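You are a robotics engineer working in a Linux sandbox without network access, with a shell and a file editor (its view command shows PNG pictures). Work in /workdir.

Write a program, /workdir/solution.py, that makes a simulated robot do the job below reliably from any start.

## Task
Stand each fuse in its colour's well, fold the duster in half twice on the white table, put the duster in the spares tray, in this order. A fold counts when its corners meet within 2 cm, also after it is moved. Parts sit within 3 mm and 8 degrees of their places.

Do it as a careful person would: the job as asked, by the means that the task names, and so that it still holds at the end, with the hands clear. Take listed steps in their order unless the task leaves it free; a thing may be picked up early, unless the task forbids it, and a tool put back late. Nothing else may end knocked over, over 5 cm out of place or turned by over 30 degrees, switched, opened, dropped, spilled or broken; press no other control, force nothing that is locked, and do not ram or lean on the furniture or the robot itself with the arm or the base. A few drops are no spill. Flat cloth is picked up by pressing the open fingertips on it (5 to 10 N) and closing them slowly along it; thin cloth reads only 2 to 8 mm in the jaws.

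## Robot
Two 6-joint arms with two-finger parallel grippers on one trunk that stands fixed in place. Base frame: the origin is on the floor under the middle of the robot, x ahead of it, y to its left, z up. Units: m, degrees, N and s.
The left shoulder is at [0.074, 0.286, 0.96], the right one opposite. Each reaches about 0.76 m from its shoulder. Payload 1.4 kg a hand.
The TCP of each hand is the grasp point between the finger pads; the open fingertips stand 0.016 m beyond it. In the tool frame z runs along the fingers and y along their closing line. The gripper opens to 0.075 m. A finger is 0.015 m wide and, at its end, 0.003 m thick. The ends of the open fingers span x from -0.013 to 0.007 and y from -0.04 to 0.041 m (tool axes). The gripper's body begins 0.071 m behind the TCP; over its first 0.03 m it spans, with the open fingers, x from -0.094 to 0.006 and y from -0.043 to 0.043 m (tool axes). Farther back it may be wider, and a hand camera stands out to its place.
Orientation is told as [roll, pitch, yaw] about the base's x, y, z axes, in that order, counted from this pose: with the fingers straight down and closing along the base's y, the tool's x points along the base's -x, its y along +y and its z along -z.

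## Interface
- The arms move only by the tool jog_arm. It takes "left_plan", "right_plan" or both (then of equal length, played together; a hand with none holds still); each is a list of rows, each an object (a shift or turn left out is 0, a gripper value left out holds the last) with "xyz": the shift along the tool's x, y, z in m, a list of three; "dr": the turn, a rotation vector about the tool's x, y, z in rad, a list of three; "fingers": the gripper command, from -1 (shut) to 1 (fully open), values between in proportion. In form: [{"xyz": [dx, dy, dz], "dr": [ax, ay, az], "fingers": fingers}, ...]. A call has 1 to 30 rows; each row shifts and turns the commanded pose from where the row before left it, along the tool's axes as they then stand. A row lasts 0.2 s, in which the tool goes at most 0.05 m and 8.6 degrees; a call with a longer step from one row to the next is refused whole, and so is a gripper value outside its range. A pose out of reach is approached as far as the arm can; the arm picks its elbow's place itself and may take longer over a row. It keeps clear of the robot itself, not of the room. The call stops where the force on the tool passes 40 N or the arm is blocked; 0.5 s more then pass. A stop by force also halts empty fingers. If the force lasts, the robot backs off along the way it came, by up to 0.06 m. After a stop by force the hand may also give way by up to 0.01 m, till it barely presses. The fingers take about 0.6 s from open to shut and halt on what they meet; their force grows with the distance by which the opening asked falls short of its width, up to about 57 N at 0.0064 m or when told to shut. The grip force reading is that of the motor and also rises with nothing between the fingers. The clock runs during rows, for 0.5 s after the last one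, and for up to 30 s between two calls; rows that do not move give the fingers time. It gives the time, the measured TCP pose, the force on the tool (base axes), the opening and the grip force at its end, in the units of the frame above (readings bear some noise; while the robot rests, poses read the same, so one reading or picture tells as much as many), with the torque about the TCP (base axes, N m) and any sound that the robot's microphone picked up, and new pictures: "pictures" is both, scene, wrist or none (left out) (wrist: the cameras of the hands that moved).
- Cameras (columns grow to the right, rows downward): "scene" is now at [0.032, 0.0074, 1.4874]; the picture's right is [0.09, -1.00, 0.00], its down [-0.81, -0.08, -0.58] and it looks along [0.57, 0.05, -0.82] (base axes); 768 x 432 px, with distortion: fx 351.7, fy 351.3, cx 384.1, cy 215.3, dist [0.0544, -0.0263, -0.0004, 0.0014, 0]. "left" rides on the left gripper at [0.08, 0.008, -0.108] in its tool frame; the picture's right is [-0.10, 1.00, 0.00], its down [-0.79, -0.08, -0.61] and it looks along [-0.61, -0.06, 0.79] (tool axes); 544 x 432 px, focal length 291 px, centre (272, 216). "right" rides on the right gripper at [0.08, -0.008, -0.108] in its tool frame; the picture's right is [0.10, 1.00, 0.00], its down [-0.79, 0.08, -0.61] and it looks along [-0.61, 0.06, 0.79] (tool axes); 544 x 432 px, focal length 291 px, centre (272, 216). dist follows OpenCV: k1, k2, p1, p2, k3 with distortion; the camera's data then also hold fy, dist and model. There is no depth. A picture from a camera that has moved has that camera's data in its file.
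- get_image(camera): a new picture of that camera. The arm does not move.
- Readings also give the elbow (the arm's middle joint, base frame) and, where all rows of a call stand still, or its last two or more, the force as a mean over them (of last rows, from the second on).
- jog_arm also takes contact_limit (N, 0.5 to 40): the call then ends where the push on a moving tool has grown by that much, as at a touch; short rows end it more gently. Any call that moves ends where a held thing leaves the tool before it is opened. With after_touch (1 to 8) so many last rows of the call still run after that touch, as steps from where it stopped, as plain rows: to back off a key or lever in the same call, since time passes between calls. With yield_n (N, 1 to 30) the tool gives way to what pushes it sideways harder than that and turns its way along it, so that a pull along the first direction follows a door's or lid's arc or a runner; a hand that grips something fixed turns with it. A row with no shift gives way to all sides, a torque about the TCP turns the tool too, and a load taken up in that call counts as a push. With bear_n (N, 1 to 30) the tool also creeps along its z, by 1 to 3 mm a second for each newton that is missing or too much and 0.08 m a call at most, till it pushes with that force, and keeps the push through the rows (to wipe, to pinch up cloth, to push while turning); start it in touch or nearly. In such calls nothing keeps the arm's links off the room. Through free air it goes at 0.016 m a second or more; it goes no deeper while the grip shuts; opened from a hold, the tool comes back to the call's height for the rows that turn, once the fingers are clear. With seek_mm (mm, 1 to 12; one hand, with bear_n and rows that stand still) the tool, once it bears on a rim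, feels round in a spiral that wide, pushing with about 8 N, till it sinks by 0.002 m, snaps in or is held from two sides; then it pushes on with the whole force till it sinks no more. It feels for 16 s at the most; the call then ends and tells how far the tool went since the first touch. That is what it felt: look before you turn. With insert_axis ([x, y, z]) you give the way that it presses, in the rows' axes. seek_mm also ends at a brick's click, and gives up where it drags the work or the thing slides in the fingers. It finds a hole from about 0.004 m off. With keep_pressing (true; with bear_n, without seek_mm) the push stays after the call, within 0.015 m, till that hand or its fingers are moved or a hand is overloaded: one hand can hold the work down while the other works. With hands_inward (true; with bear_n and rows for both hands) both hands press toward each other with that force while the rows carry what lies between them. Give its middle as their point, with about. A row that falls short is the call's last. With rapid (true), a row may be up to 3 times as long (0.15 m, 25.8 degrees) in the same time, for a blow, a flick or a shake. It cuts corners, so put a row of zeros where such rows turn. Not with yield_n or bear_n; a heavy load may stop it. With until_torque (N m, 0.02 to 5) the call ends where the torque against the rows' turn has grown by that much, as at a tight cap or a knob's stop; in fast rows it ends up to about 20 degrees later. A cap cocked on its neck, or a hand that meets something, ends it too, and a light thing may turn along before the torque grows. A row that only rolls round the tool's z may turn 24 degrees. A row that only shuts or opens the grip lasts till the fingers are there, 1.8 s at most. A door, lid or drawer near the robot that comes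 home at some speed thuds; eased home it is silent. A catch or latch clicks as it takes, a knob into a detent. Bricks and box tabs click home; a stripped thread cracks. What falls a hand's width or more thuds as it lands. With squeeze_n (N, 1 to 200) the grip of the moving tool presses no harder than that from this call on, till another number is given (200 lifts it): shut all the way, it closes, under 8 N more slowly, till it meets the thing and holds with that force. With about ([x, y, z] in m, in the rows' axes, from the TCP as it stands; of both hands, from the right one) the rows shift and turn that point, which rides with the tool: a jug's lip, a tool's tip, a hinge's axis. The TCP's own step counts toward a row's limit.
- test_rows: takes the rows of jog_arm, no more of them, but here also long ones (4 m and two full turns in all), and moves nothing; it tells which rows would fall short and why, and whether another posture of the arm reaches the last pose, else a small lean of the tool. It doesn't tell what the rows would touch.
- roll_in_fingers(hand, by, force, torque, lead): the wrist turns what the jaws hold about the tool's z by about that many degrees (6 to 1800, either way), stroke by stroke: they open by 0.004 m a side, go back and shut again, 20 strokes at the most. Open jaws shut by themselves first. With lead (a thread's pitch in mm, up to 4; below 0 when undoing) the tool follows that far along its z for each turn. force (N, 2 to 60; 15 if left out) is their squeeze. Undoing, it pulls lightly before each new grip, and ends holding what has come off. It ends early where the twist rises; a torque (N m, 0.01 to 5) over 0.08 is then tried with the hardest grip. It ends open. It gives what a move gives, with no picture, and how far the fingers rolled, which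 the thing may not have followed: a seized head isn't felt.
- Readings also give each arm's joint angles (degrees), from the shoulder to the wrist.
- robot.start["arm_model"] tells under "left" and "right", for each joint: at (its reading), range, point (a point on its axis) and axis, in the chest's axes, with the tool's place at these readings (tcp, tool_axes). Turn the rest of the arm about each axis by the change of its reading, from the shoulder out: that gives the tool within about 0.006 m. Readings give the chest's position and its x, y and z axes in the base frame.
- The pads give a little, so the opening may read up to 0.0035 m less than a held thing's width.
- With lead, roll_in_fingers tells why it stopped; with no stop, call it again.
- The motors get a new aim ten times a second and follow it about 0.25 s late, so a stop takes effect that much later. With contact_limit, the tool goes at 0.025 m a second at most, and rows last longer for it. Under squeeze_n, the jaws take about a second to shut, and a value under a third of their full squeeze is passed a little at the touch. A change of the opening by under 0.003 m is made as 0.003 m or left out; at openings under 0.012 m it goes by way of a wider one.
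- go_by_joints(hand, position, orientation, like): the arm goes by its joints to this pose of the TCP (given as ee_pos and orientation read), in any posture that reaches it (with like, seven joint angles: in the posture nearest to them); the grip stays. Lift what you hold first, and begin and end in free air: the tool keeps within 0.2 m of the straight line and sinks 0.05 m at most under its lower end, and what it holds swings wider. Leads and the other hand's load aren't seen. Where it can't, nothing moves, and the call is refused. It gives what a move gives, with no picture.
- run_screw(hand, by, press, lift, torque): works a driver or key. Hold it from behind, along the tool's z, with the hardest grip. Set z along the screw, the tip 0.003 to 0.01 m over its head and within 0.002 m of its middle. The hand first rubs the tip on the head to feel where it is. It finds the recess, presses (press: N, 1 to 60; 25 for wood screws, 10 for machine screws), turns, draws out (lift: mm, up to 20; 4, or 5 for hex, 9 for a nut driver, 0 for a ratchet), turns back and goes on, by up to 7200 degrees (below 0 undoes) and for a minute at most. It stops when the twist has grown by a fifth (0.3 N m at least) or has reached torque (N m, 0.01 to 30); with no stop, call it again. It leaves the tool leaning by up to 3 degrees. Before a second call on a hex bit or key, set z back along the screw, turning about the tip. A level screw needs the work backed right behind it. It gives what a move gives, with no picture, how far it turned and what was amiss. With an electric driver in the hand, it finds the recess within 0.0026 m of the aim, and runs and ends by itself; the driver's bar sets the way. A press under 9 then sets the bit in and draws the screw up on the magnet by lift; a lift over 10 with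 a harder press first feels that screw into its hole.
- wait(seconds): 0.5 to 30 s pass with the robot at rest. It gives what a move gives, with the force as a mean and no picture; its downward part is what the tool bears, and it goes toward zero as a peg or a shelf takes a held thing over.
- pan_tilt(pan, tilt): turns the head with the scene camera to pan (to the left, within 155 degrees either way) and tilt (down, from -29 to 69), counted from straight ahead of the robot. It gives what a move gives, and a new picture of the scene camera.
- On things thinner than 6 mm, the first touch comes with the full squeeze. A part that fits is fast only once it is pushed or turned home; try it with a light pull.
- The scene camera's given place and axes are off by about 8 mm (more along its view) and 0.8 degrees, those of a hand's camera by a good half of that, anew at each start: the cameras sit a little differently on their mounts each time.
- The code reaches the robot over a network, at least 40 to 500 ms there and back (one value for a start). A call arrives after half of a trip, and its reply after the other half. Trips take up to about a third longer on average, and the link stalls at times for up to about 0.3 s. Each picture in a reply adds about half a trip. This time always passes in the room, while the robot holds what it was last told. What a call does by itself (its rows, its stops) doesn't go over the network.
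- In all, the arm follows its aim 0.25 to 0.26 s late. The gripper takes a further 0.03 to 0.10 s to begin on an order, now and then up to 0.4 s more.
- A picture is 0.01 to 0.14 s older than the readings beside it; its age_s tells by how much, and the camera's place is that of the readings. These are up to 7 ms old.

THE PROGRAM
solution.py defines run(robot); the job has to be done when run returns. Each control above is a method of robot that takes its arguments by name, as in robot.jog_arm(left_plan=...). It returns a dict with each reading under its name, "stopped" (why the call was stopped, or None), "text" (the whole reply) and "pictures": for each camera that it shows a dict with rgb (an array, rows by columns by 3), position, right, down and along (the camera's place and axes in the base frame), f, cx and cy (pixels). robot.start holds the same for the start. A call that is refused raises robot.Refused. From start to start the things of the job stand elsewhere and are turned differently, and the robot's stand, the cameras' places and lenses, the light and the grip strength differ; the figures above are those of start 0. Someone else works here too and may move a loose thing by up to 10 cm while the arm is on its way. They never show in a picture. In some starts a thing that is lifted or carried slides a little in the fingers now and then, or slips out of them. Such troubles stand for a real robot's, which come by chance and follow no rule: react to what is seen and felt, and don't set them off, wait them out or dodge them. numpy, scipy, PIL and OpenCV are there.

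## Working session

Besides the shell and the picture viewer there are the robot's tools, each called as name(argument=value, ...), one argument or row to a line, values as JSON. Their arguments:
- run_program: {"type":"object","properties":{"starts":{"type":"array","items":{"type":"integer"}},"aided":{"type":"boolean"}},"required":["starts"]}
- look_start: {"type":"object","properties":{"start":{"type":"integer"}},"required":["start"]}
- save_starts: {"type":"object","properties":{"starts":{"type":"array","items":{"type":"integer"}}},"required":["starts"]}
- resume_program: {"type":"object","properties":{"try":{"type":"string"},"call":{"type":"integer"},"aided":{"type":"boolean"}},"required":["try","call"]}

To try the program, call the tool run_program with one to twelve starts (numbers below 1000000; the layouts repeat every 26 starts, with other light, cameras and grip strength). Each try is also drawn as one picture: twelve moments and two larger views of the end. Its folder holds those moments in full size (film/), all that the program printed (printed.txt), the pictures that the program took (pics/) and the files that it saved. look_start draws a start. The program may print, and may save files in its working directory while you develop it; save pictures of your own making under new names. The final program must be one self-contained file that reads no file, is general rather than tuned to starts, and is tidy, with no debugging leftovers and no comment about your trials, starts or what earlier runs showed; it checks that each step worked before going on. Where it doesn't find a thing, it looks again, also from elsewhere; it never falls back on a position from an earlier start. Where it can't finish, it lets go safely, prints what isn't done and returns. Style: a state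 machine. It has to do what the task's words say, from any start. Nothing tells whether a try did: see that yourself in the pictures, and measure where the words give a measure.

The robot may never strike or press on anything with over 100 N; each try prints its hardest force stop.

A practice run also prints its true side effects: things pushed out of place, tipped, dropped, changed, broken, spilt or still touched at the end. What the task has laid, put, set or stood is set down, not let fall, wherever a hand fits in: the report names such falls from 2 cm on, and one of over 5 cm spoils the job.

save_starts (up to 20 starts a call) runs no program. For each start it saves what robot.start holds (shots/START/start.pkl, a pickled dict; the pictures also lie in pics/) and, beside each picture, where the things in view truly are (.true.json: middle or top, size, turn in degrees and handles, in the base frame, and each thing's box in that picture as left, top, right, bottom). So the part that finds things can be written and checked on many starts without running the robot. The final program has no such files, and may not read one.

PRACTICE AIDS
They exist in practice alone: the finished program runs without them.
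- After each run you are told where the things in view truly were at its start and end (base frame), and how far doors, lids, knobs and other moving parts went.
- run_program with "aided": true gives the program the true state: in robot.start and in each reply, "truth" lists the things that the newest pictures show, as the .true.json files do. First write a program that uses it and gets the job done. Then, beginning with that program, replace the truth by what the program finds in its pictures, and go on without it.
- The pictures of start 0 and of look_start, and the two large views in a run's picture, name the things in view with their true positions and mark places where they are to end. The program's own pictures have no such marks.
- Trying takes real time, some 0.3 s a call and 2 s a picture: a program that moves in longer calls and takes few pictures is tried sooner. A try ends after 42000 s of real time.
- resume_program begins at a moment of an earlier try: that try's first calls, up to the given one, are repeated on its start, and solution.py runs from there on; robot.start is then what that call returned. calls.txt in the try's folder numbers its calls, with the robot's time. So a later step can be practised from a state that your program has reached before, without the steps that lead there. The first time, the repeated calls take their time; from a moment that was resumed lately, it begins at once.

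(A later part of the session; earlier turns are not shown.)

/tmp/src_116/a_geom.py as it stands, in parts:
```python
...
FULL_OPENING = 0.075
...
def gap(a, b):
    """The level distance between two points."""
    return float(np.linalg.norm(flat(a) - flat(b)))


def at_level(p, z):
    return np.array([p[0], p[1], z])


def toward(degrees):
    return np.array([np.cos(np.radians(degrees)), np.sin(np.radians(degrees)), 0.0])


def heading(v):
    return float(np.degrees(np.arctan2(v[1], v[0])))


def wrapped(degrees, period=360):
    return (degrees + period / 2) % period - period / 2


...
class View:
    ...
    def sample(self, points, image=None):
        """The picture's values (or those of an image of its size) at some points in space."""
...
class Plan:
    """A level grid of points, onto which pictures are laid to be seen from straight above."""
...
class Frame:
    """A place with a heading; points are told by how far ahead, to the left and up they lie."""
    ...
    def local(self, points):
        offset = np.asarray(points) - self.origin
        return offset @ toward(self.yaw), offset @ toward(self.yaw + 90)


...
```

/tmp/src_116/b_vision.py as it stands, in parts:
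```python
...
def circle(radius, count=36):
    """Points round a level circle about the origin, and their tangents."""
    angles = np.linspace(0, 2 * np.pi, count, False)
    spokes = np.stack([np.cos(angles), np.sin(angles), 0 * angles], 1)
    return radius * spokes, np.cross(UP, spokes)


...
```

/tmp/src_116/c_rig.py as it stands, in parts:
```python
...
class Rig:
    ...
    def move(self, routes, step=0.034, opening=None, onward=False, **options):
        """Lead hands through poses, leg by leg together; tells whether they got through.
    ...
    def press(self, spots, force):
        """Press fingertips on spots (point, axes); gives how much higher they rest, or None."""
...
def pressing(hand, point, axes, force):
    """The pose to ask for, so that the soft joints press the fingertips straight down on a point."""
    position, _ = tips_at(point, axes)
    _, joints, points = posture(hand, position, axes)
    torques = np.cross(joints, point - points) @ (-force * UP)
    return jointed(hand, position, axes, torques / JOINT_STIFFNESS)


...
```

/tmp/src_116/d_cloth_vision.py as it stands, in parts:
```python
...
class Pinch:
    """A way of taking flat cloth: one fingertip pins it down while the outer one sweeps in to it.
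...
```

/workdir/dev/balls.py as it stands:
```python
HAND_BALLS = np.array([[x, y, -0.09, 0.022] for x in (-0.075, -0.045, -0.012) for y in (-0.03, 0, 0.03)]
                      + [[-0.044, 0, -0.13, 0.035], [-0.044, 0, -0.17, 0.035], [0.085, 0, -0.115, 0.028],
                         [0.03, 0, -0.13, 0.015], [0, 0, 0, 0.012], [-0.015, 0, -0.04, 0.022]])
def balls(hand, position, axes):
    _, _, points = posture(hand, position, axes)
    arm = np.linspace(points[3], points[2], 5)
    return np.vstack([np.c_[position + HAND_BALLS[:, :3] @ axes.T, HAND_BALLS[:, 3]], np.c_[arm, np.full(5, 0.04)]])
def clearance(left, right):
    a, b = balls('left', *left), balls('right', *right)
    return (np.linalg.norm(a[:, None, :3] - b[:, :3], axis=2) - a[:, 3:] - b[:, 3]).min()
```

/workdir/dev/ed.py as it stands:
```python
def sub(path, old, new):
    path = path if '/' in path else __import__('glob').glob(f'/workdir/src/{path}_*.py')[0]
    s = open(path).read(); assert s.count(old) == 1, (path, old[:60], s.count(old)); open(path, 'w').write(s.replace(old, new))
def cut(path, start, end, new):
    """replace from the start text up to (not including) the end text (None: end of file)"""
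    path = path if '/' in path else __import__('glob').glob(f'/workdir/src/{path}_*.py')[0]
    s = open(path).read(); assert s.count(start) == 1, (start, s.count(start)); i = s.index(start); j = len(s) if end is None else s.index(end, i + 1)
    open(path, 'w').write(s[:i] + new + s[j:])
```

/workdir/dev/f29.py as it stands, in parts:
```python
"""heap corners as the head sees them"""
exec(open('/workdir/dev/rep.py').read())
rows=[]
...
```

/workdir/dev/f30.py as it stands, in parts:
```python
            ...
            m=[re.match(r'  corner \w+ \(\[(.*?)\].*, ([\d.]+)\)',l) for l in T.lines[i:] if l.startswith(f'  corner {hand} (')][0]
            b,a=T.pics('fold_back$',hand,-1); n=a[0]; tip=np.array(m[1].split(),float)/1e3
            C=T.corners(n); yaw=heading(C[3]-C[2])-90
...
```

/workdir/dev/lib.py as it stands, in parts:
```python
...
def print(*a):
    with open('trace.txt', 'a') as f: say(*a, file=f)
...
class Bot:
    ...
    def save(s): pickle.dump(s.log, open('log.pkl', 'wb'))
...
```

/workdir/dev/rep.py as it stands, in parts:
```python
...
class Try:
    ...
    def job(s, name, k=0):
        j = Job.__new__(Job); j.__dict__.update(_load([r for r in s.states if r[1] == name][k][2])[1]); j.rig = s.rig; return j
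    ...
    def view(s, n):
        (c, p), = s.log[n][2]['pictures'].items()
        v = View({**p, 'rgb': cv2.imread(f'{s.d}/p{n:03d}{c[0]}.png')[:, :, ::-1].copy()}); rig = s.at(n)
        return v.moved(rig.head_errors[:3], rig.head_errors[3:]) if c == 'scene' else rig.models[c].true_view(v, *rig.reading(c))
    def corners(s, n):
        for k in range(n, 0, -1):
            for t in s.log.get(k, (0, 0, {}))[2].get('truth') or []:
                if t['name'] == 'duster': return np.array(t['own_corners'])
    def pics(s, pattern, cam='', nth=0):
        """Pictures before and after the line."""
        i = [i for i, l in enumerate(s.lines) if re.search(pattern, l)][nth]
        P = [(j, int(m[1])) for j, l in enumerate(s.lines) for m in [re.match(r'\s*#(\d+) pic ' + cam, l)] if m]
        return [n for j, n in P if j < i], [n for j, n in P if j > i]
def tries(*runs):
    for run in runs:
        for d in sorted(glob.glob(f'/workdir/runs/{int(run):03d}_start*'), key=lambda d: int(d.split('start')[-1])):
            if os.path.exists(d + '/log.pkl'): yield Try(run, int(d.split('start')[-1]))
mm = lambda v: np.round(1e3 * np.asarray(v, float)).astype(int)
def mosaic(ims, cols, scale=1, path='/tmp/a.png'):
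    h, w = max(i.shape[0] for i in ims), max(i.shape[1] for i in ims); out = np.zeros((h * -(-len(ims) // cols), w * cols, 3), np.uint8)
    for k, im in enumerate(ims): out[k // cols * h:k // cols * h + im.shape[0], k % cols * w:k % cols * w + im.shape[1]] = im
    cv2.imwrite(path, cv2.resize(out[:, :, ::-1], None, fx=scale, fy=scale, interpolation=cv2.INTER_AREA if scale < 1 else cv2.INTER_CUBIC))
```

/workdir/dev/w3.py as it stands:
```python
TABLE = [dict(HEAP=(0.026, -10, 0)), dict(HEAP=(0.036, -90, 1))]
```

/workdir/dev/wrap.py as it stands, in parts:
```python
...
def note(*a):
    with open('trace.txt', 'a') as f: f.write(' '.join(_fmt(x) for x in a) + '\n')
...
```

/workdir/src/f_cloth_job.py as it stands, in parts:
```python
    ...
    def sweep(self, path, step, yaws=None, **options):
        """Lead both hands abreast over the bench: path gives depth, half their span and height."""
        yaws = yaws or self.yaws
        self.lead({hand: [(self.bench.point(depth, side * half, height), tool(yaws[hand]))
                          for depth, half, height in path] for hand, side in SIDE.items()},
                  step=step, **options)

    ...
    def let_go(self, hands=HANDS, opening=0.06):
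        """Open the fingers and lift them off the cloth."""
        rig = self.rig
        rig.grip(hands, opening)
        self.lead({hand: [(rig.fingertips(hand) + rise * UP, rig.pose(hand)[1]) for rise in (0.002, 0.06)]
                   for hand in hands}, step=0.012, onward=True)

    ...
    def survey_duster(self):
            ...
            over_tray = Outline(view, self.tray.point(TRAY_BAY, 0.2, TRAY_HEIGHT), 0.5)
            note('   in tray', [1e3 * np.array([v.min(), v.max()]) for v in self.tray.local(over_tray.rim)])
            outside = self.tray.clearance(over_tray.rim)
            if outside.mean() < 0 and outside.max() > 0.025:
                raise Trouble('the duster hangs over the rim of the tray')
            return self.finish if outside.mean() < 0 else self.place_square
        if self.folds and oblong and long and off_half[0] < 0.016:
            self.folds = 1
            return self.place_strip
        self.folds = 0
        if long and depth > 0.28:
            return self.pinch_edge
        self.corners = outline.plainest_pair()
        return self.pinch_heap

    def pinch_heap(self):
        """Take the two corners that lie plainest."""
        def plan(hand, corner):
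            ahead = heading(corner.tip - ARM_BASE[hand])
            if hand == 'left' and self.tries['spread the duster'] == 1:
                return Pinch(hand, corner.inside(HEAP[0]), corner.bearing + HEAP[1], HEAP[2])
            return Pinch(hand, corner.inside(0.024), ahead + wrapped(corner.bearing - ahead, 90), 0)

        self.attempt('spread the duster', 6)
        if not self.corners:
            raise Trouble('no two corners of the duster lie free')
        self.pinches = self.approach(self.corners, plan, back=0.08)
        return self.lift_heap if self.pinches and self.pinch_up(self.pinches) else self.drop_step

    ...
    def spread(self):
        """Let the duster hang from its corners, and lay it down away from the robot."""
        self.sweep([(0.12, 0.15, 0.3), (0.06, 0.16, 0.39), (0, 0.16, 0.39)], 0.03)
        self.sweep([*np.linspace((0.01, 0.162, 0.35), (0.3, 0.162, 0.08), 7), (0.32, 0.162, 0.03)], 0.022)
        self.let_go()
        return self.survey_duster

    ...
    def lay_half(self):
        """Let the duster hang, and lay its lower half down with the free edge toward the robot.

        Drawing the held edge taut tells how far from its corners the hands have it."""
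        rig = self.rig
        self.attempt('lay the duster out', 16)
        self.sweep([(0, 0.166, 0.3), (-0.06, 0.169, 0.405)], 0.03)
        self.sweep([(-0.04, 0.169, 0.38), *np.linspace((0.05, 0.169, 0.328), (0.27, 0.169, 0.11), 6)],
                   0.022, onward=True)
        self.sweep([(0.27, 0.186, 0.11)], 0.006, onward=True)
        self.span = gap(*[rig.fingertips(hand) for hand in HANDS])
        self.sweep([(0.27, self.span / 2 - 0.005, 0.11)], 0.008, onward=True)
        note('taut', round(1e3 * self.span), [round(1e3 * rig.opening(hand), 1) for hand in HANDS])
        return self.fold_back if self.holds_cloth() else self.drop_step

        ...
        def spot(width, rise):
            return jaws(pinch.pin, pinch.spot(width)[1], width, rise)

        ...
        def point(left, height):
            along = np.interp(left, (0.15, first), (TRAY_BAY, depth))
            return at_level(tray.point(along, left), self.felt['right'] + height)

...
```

View /tmp/a.png

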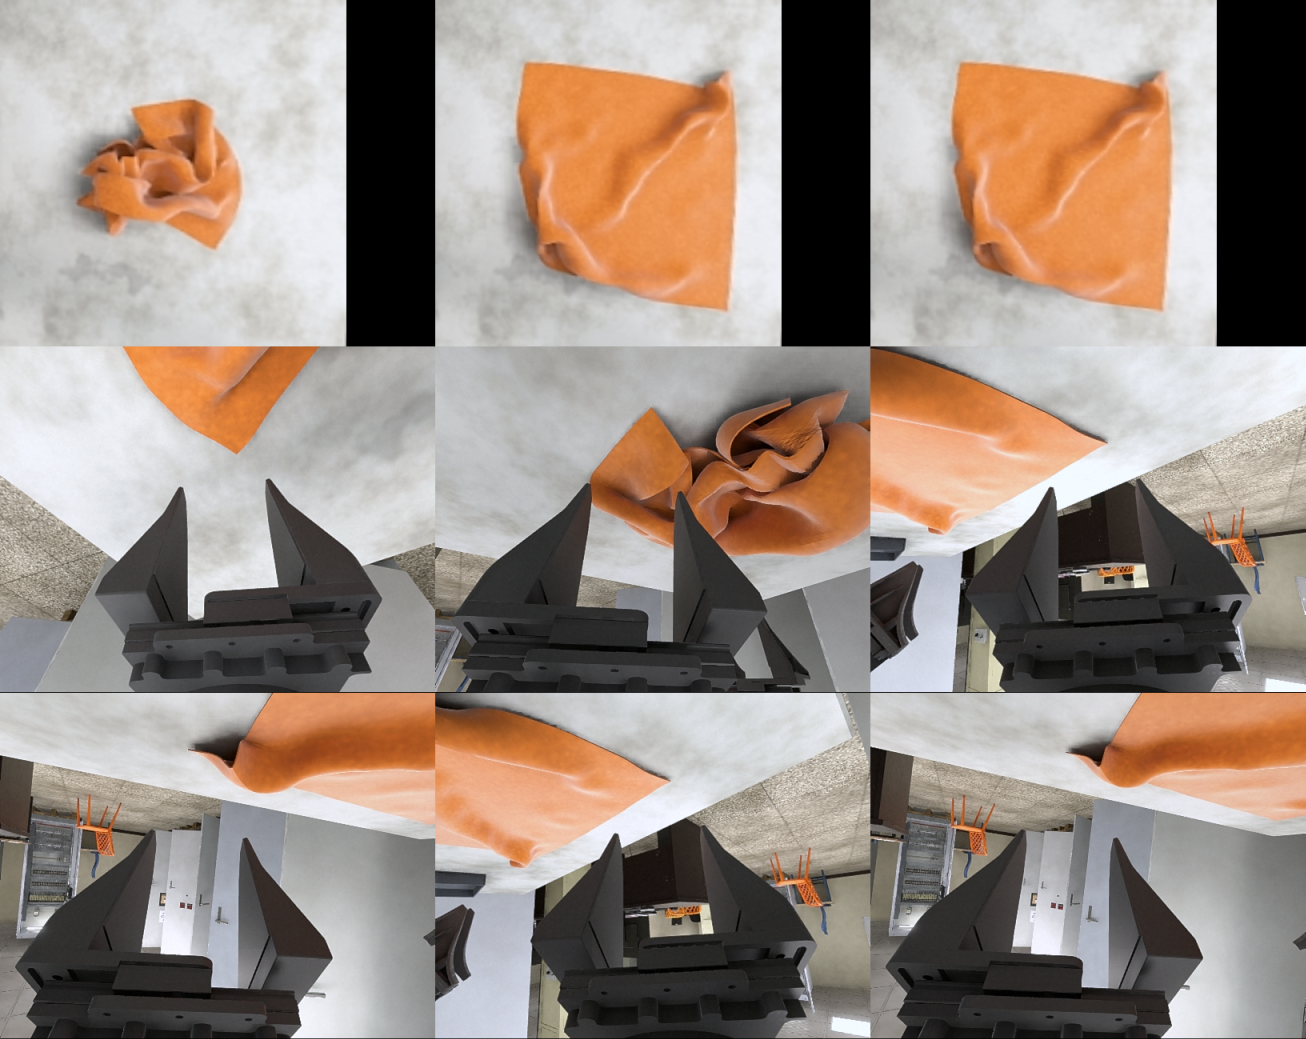

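```bash
cd /workdir && cat > dev/f31.py <<'E'
"""spread quality"""
exec(open('/workdir/dev/rep.py').read())
R=[]
for T in tries(*sys.argv[1:]):
    try:
        i=[i for i,l in enumerate(T.lines) if l.endswith(' spread')][0]
        tr=[np.array(re.findall(r'-?\d+',l.split('top')[0]),int).reshape(4,3) for l in T.lines[i:i+12] if l.startswith('TRUTH')]
        j=T.job('lift_heap')
        h,e=tr[0],tr[3]
        nxt=[r[1] for r in T.states]; k=nxt.index('spread')
        R.append([int(T.run),T.start,T.start%26,round(wrapped(j.pinches['left'].yaw-j.corners['left'].bearing)),*(h[0]-h[3]),h[0][2],*(h[1]-h[2]),h[1][2],*(e[0]-e[3])[:2],*(e[1]-e[2])[:2],round(np.linalg.norm(e[0]-e[1])),nxt[k+2]=='pinch_edge'])
    except Exception as ex: pass
R=np.array(R); np.save('/tmp/f31.npy',R); np.set_printoptions(linewidth=200,suppress=True)
print('run start lay rel | hang 0-3 xyz z0 | hang 1-2 xyz z1 | end 0-3 | end 1-2 | 0-1 | ok', len(R))
print(np.percentile(R,[0,5,25,50,75,95,100],axis=0).round().astype(int))
print(R[(R[:,-1]==0)|(R[:,0]>=117)])
E
python dev/f31.py $(seq 79 117)
```

```text
run start lay rel | hang 0-3 xyz z0 | hang 1-2 xyz z1 | end 0-3 | end 1-2 | 0-1 | ok 7
[[  80 1075    5  -93  -83   -6 -338   56  -75   -2 -318   82 -368  -55 -314  -35  337    0]
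 [  80 1100    6  -92  -79    1 -337   60  -72    0 -313   86 -368  -47 -313  -34  346    0]
 [  81 1175    9  -90  -70   18 -332   70  -64    6 -300   96 -367  -26 -304  -26  368    1]
 [  82 1210   12  -90  -63   28 -324   71  -55    8 -300  101 -366  -14 -288  -11  368    1]
 [ 100 1272   14  -90  -42   34 -321   74  -50   16 -298  110 -364   -2 -280  -10  370    1]
 [ 117 1299   19  -34  -22   44 -319   83  -35   24 -289  117 -273    8 -272   -8  370    1]
 [ 117 1305   21  -10  -15   48 -319   86  -30   27 -286  117 -234   12 -271   -7  370    1]]
[[ 117 1305    5  -10  -15   -6 -336   86  -53    5 -300  117 -234  -55 -314  -10  337    0]]
```

```bash
cd /workdir && sed -i 's/except Exception as ex: pass/except Exception as ex: E.append(repr(ex))/; s/^R=\[\]/R=[];E=[]/' dev/f31.py && echo 'import collections; print(collections.Counter(E))' >> dev/f31.py && sed -i "s/h,e=tr\[0\],tr\[3\]/h,e=tr[0],tr[2]/" dev/f31.py && python dev/f31.py $(seq 79 117)
```

```text
run start lay rel | hang 0-3 xyz z0 | hang 1-2 xyz z1 | end 0-3 | end 1-2 | 0-1 | ok 82
[[  80 1061    0  -93 -118  -14 -351   51  -86  -21 -351   54 -374  -81 -368  -74  337    0]
 [  80 1075    1  -93  -91    2 -342   57  -77   -2 -339   66 -373  -38 -363  -40  365    1]
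 [  81 1166    5  -90  -76   21 -330   66  -65   11 -320   86 -371  -14 -329  -21  368    1]
 [  83 1254   11  -90  -66   30 -324   71  -59   20 -314   94 -369   -1 -307   -7  370    1]
 [ 116 1282   17  -90  -54   40 -318   78  -49   25 -300  105 -366   10 -286   -1  371    1]
 [ 117 1337   22  -10  -42   52 -308   86  -31   34 -283  120 -335   22 -270   11  372    1]
 [ 117 1345   23  -10  -10   59 -277  101  -20   46 -275  134 -234   45 -248   29  374    1]]
[[  99 1265   17  -90  -47    7 -326   71  -42   -1 -275  134 -364  -28 -285  -13  349    0]
 [ 117 1301    1  -10  -47   13 -342   75  -55   20 -317   93 -309  -10 -300    5  359    1]
 [ 117 1303    3  -13  -46   23 -339   76  -63   11 -323   80 -335   -7 -346  -13  369    1]
 [ 117 1304    4  -10  -10   10 -339   82  -64   14 -299  111 -327    7 -272    5  371    1]
 [ 117 1305    5  -10  -15   -6 -336   86  -53    5 -300  117 -234  -55 -314  -10  337    0]
 [ 117 1306    6  -10  -47    2 -347   76  -37   -1 -306   96 -337    5 -324    8  370    1]
 [ 117 1308    8  -10  -51   18 -351   69  -67   24 -320   84 -373  -38 -316  -30  372    1]
 [ 117 1335    9  -90  -31   30 -339   66  -22   12 -312   92 -374    2 -315    1  370    1]
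 [ 117 1337   11  -90  -69   30 -340   57  -72    6 -309   86 -373  -10 -307  -11  374    1]
 [ 117 1338   12  -90  -66   39 -336   65  -73   22 -322   78 -372    5 -346   -3  370    1]
 [ 117 1340   14  -90  -48   27 -348   56  -62   20 -317   97 -372   -3 -309   -2  370    1]
 [ 117 1344   18  -90  -75   38 -341   64  -73   23 -337   73 -371   18 -358    4  370    1]
 [ 117 1345   19  -90  -66   30 -327   64  -55    5 -331   84 -371    2 -332   -4  370    1]]
Counter({"IndexError('list index out of range')": 32})
```

```bash
cd /workdir && sed -n '/def move/,$p' src/c_rig.py; grep -n "def pressing" -A12 src/*.py; grep -n "def stance" -A6 src/*.py;  grep -n "def within_reach" -A14 src/*.py
```

```text
    def move(self, routes, step=0.034, opening=None, onward=False, **options):
        """Lead hands through poses, leg by leg together; tells whether they got through.

        A move starts from where a hand is, which takes out what it missed by; or, onward, from
        where it was last sent, which keeps the pull or push that it has. The jaws take on an
        opening at the start, or one for each leg."""
        paths = {hand: [self.aim[hand][0] if onward else self.reading(hand)] for hand in routes}
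        first_rows = [0]
        for leg in zip(*routes.values()):
            ways = {}
            for hand, pose in zip(routes, leg):
                start, goal = paths[hand][-1], self.models[hand].reading_for(*pose)
                ways[hand] = start, goal[0] - start[0], turn_between(start[1], goal[1])
            count = 1 + int(max(max(np.linalg.norm(shift) / step, np.linalg.norm(rotation) / 0.11)
                                for _, shift, rotation in ways.values()))
            first_rows.append(first_rows[-1] + count)
            for hand, (start, shift, rotation) in ways.items():
                paths[hand] += [(start[0] + share * shift, turn(share * rotation) @ start[1])
                                for share in np.arange(1, count + 1) / count]
        plans = {hand: self.rows(hand, path) for hand, path in paths.items()}
        if opening is not None:
            for plan in plans.values():
                for row, width in zip(first_rows, np.atleast_1d(opening)):
                    plan[row]['fingers'] = fingers(width)
        return self.jog(plans, **options)

    def shift(self, hand, by, **options):
        position, axes = self.pose(hand)
        return self.move({hand: [(position + by, axes)]}, **options)

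    def arrive(self, goals, within=0.002, passes=3):
        """Lower hands onto poses; tells whether they are now that near.

        Every joint comes from the side that it would go on from, so that a hand stays true
        further down. A hand that misses comes again, with the miss taken off."""
        for again in range(passes):
            routes = {}
            for hand, goal in goals.items():
                if again:
                    self.aim[hand] = self.reading(hand), self.aim[hand][1]
                shifts, turns, _ = self.models[hand].levers(*goal)
                rates = np.linalg.solve(np.hstack([shifts, turns]).T, [*-UP, 0, 0, 0])
                routes[hand] = [jointed(hand, *goal, np.where(rates < -0.1, 2, -2) * self.PLAY), goal]
            if not self.move(routes, step=0.006):
                return False
            misses = {hand: self.pose(hand)[0] - goal[0] for hand, goal in goals.items()}
            note('   arrive', {hand: 1e3 * miss for hand, miss in misses.items()},
                 [np.degrees(turn_between(self.pose(h)[1], goals[h][1])).round(1) for h in goals])
            goals = {hand: goal for hand, goal in goals.items()
                     if np.linalg.norm(misses[hand] * [1, 1, 0.4]) > within
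                     or np.linalg.norm(turn_between(self.pose(hand)[1], goal[1])) > 0.02}
            if not goals:
                return True
        return False

    def route(self, hand, position, axes, level):
        """Poses that lead up to a level, across, and down to a pose, all within reach."""
        start, first = self.pose(hand)
        rotation = turn_between(first, axes)
        count = 1 + int(max(gap(start, position) / 0.06, np.linalg.norm(rotation) / 0.3))
        way = []
        for share in np.linspace(0, 1, count + 1):
            point = start + share * (position - start)
            way.append(within_reach(hand, at_level(point, max(point[2], level)),
                                    turn(share * rotation) @ first))
        if start[2] > level - 0.01:
            way.pop(0)
        if position[2] >= level:
            way.pop()
        return way + [(position, axes)]

    def travel(self, goals, level, **options):
        """Take hands to poses through free air, no lower on the way than a level."""
        routes = {hand: self.route(hand, *goal, level) for hand, goal in goals.items()}
        legs = max(len(route) for route in routes.values())
        return self.move({hand: route + route[-1:] * (legs - len(route))
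                          for hand, route in routes.items()}, **options)

    def press(self, spots, force):
        """Press fingertips on spots (point, axes); gives how much higher they rest, or None."""
        above = {hand: tips_at(point + 0.016 * UP, axes) for hand, (point, axes) in spots.items()}
        self.move({hand: [pose] for hand, pose in above.items()}, step=0.02)
        self.arrive(above, passes=2)
        if any(np.linalg.norm((self.pose(hand)[0] - above[hand][0]) * [1, 1, 0.5]) > 0.01
               for hand in spots):
            return None
        rises = dict.fromkeys(spots, 0.0)
        for _ in range(3):
            self.move({hand: [pressing(hand, point + rises[hand] * UP, axes, force)]
                       for hand, (point, axes) in spots.items()}, step=0.006, onward=True)
            before, rises = rises, {hand: self.fingertips(hand)[2] - spots[hand][0][2] for hand in spots}
            note('   pressed', {h: (np.round(1e3 * (self.fingertips(h) - spots[h][0]), 1),
                                    self.reply[h + '_wrist_force'][2]) for h in spots})
            if all(abs(rises[hand] - before[hand]) < 0.003 for hand in spots):
                break
        return rises

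    def grip(self, hands, opening, **options):
        self.jog({hand: [{'fingers': fingers(opening)}] for hand in hands}, **options)


def jointed(hand, position, axes, changes):
    """A pose after small changes (rad) of the joints."""
    _, joints, points = posture(hand, position, axes)
    return position + changes @ np.cross(joints, position - points), turn(changes @ joints) @ axes


def pressing(hand, point, axes, force):
    """The pose to ask for, so that the soft joints press the fingertips straight down on a point."""
    position, _ = tips_at(point, axes)
    _, joints, points = posture(hand, position, axes)
    torques = np.cross(joints, point - points) @ (-force * UP)
    return jointed(hand, position, axes, torques / JOINT_STIFFNESS)


def fingers(opening):
    return float(np.clip(2 * opening / FULL_OPENING - 1, -1, 1))


def within_reach(hand, position, axes):
    """This pose, or else the nearest one within reach that is leaned outward or lies higher."""
    side = np.cross(unit(flat(position - ARM_BASE[hand])), UP)
    options = sorted(itertools.product(range(0, 61, 4), (0, 0.02, 0.04, 0.06, 0.08)),
                     key=lambda option: option[0] + 300 * option[1])
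    for lean, rise in options:
        pose = position + rise * UP, turn(np.radians(lean) * side) @ axes
        if reachable(hand, *pose, elbow=30):
            return pose
    return position, axes


def viewpoint(hand, target, axes, distance, lowest, slant=17):
    """A pose, near these axes, whose camera sees a target at a slant (degrees) to the fingers."""
    sight = CAMERA_IN_TOOL + distance * toward(90 + slant)[[0, 2, 1]]
    side = np.cross(unit(flat(target - ARM_BASE[hand])), UP)
    for lean in sorted(range(-12, 70, 3), key=abs):
        leaned = turn(np.radians(lean) * side) @ axes
        position = target - leaned @ sight
        position[2] = max(position[2], lowest)
        if reachable(hand, position, leaned):
            return position, leaned
    return None


src/c_rig.py:247:def pressing(hand, point, axes, force):
src/c_rig.py-248-    """The pose to ask for, so that the soft joints press the fingertips straight down on a point."""
src/c_rig.py-249-    position, _ = tips_at(point, axes)
src/c_rig.py-250-    _, joints, points = posture(hand, position, axes)
src/c_rig.py-251-    torques = np.cross(joints, point - points) @ (-force * UP)
src/c_rig.py-252-    return jointed(hand, position, axes, torques / JOINT_STIFFNESS)
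src/c_rig.py-253-
src/c_rig.py-254-
src/c_rig.py-255-def fingers(opening):
src/c_rig.py-256-    return float(np.clip(2 * opening / FULL_OPENING - 1, -1, 1))
src/c_rig.py-257-
src/c_rig.py-258-
src/c_rig.py-259-def within_reach(hand, position, axes):
src/a_geom.py:99:def stance(yaw, lean, tilt):
src/a_geom.py-100-    """Tool axes that are leaned to point ahead, with the wrist then tilted over to the left."""
src/a_geom.py-101-    return turn(-np.radians(tilt) * toward(yaw)) @ tool(yaw, lean)
src/a_geom.py-102-
src/a_geom.py-103-
src/a_geom.py-104-def sidelong(bearing, slope, roll):
src/a_geom.py-105-    """Tool axes that point along a bearing, down a slope. Rolled by 90, they close upright."""
src/c_rig.py:259:def within_reach(hand, position, axes):
src/c_rig.py-260-    """This pose, or else the nearest one within reach that is leaned outward or lies higher."""
src/c_rig.py-261-    side = np.cross(unit(flat(position - ARM_BASE[hand])), UP)
src/c_rig.py-262-    options = sorted(itertools.product(range(0, 61, 4), (0, 0.02, 0.04, 0.06, 0.08)),
src/c_rig.py-263-                     key=lambda option: option[0] + 300 * option[1])
src/c_rig.py-264-    for lean, rise in options:
src/c_rig.py-265-        pose = position + rise * UP, turn(np.radians(lean) * side) @ axes
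src/c_rig.py-266-        if reachable(hand, *pose, elbow=30):
src/c_rig.py-267-            return pose
src/c_rig.py-268-    return position, axes
src/c_rig.py-269-
src/c_rig.py-270-
src/c_rig.py-271-def viewpoint(hand, target, axes, distance, lowest, slant=17):
src/c_rig.py-272-    """A pose, near these axes, whose camera sees a target at a slant (degrees) to the fingers."""
src/c_rig.py-273-    sight = CAMERA_IN_TOOL + distance * toward(90 + slant)[[0, 2, 1]]
```

```bash
cd /workdir && cat > dev/f32.py <<'E'
"""free left corner at fold_back: pictures + numbers"""
exec(open('/workdir/dev/rep.py').read())
ims=[];R=[]
for T in tries(*sys.argv[1:]):
    try:
        i=[i for i,l in enumerate(T.lines) if l.endswith('fold_back')][-1]
        b,a=T.pics('fold_back$','left',-1); n=a[0]
        C=T.corners(n); yaw=heading(C[3]-C[2])-90
        ideal=C[2]+0.37*toward(yaw+90)
        v=T.view(n); P=Plan(at_level(C[3],0.74),0.05,0.0005); im=np.ascontiguousarray(v.sample(P.points).astype(np.uint8))
        cv2.circle(im,(100,100),3,(0,0,255),-1)
        k=[r for r in T.states if r[1]=='place_strip'][0]; E=T.corners(int(k[0]))
        F=Frame(E[3],yaw); d=[*mm(F.local(E[0])),mm(E[0][2]-E[3][2])]
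        cv2.putText(im,f'{T.start} g{mm(gap(C[3],C[2]))} z{mm(C[3][2]-.74)}',(2,12),0,0.45,(0,0,0),1)
        cv2.putText(im,f'{d[0]},{d[1]},{d[2]} ={int(np.linalg.norm(d))}',(2,195),0,0.45,(0,0,0),1)
        ims.append(im); R.append([mm(gap(C[3],C[2])),mm(C[3][2]-.74),*d,np.linalg.norm(d)])
    except Exception as e: print(T.start,repr(e))
mosaic(ims,8)
print(np.percentile(R,[0,10,25,50,75,90,100],axis=0).round())
E
python dev/f32.py 99 116 117
```

```text
1287 IndexError('list index out of range')
1305 IndexError('list index out of range')
[[346.   1. -25. -13. -10.   5.]
 [360.   1.  -5.  -6.  -1.   6.]
 [364.   1.  -3.  -3.   4.   8.]
 [367.   3.   0.   2.   6.  11.]
 [370.  12.   9.   5.   9.  18.]
 [374.  13.  15.   9.  15.  25.]
 [376.  76.  24.  30.  21.  33.]]
```

View /tmp/a.png

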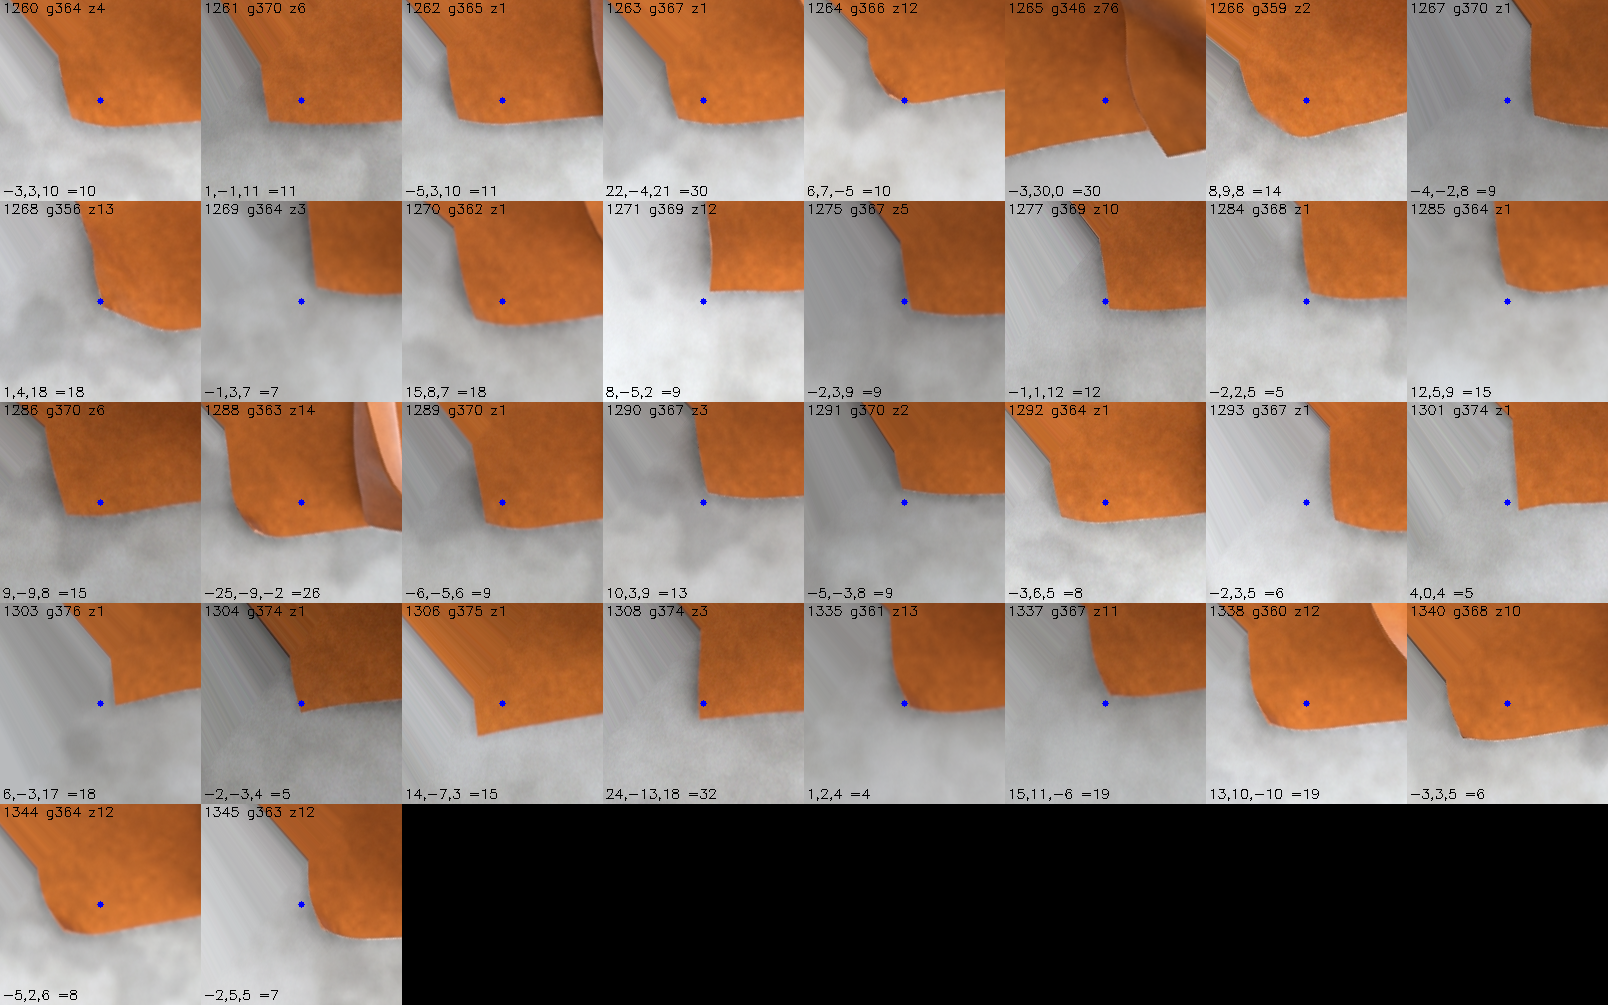

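```bash
cd /workdir && cat > /tmp/e.py <<'E'
from ed import *
sub('f',"""        self.sweep([(0.12, 0.15, 0.3), (0.06, 0.16, 0.39), (0, 0.16, 0.39)], 0.03)
        self.sweep([*np.linspace((0.01, 0.162, 0.35), (0.3, 0.162, 0.08), 7), (0.32, 0.162, 0.03)], 0.022)
""","""        self.sweep([(0.12, 0.15, 0.3), (0.06, 0.16, 0.39), (-0.06, 0.16, 0.39)], 0.03)
        self.sweep([(-0.055, 0.162, 0.35), *np.linspace((0.08, 0.162, 0.28), (0.3, 0.162, 0.08), 6),
                    (0.32, 0.162, 0.03)], 0.022)
        if SMOOTH:
            rig, widths = self.rig, np.linspace(0.014, FULL_OPENING, 9)
            pinch = Pinch('left', at_level(self.bench.point(0.31, 0.162), self.felt['left']), self.yaws['left'], 0)
            rises = rig.press({'left': pinch.spot(0)}, 5)
            note('   smooth', pinch.lean, rises)
            if rises is not None:
                rig.move({'left': [pressing('left', *pinch.spot(width, rises['left']), 5) for width in widths]},
                         opening=widths, onward=True)
            self.let_go(opening=FULL_OPENING)
            return self.survey_duster
""")
E
PYTHONPATH=dev python /tmp/e.py; echo "TABLE = [dict(HEAP=(0.026, -10, 0), SMOOTH=0), dict(HEAP=(0.024, -90, 0), SMOOTH=1)]" > dev/w3.py; python dev/build.py extra=w1,w3 stop=place_strip; V=1 python dev/mock.py 3 c | tail -5
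```

```text
2117 lines
Not done: stand the fuses in their wells; fold the duster twice; put the duster in the tray
time 4.608385324478149
```

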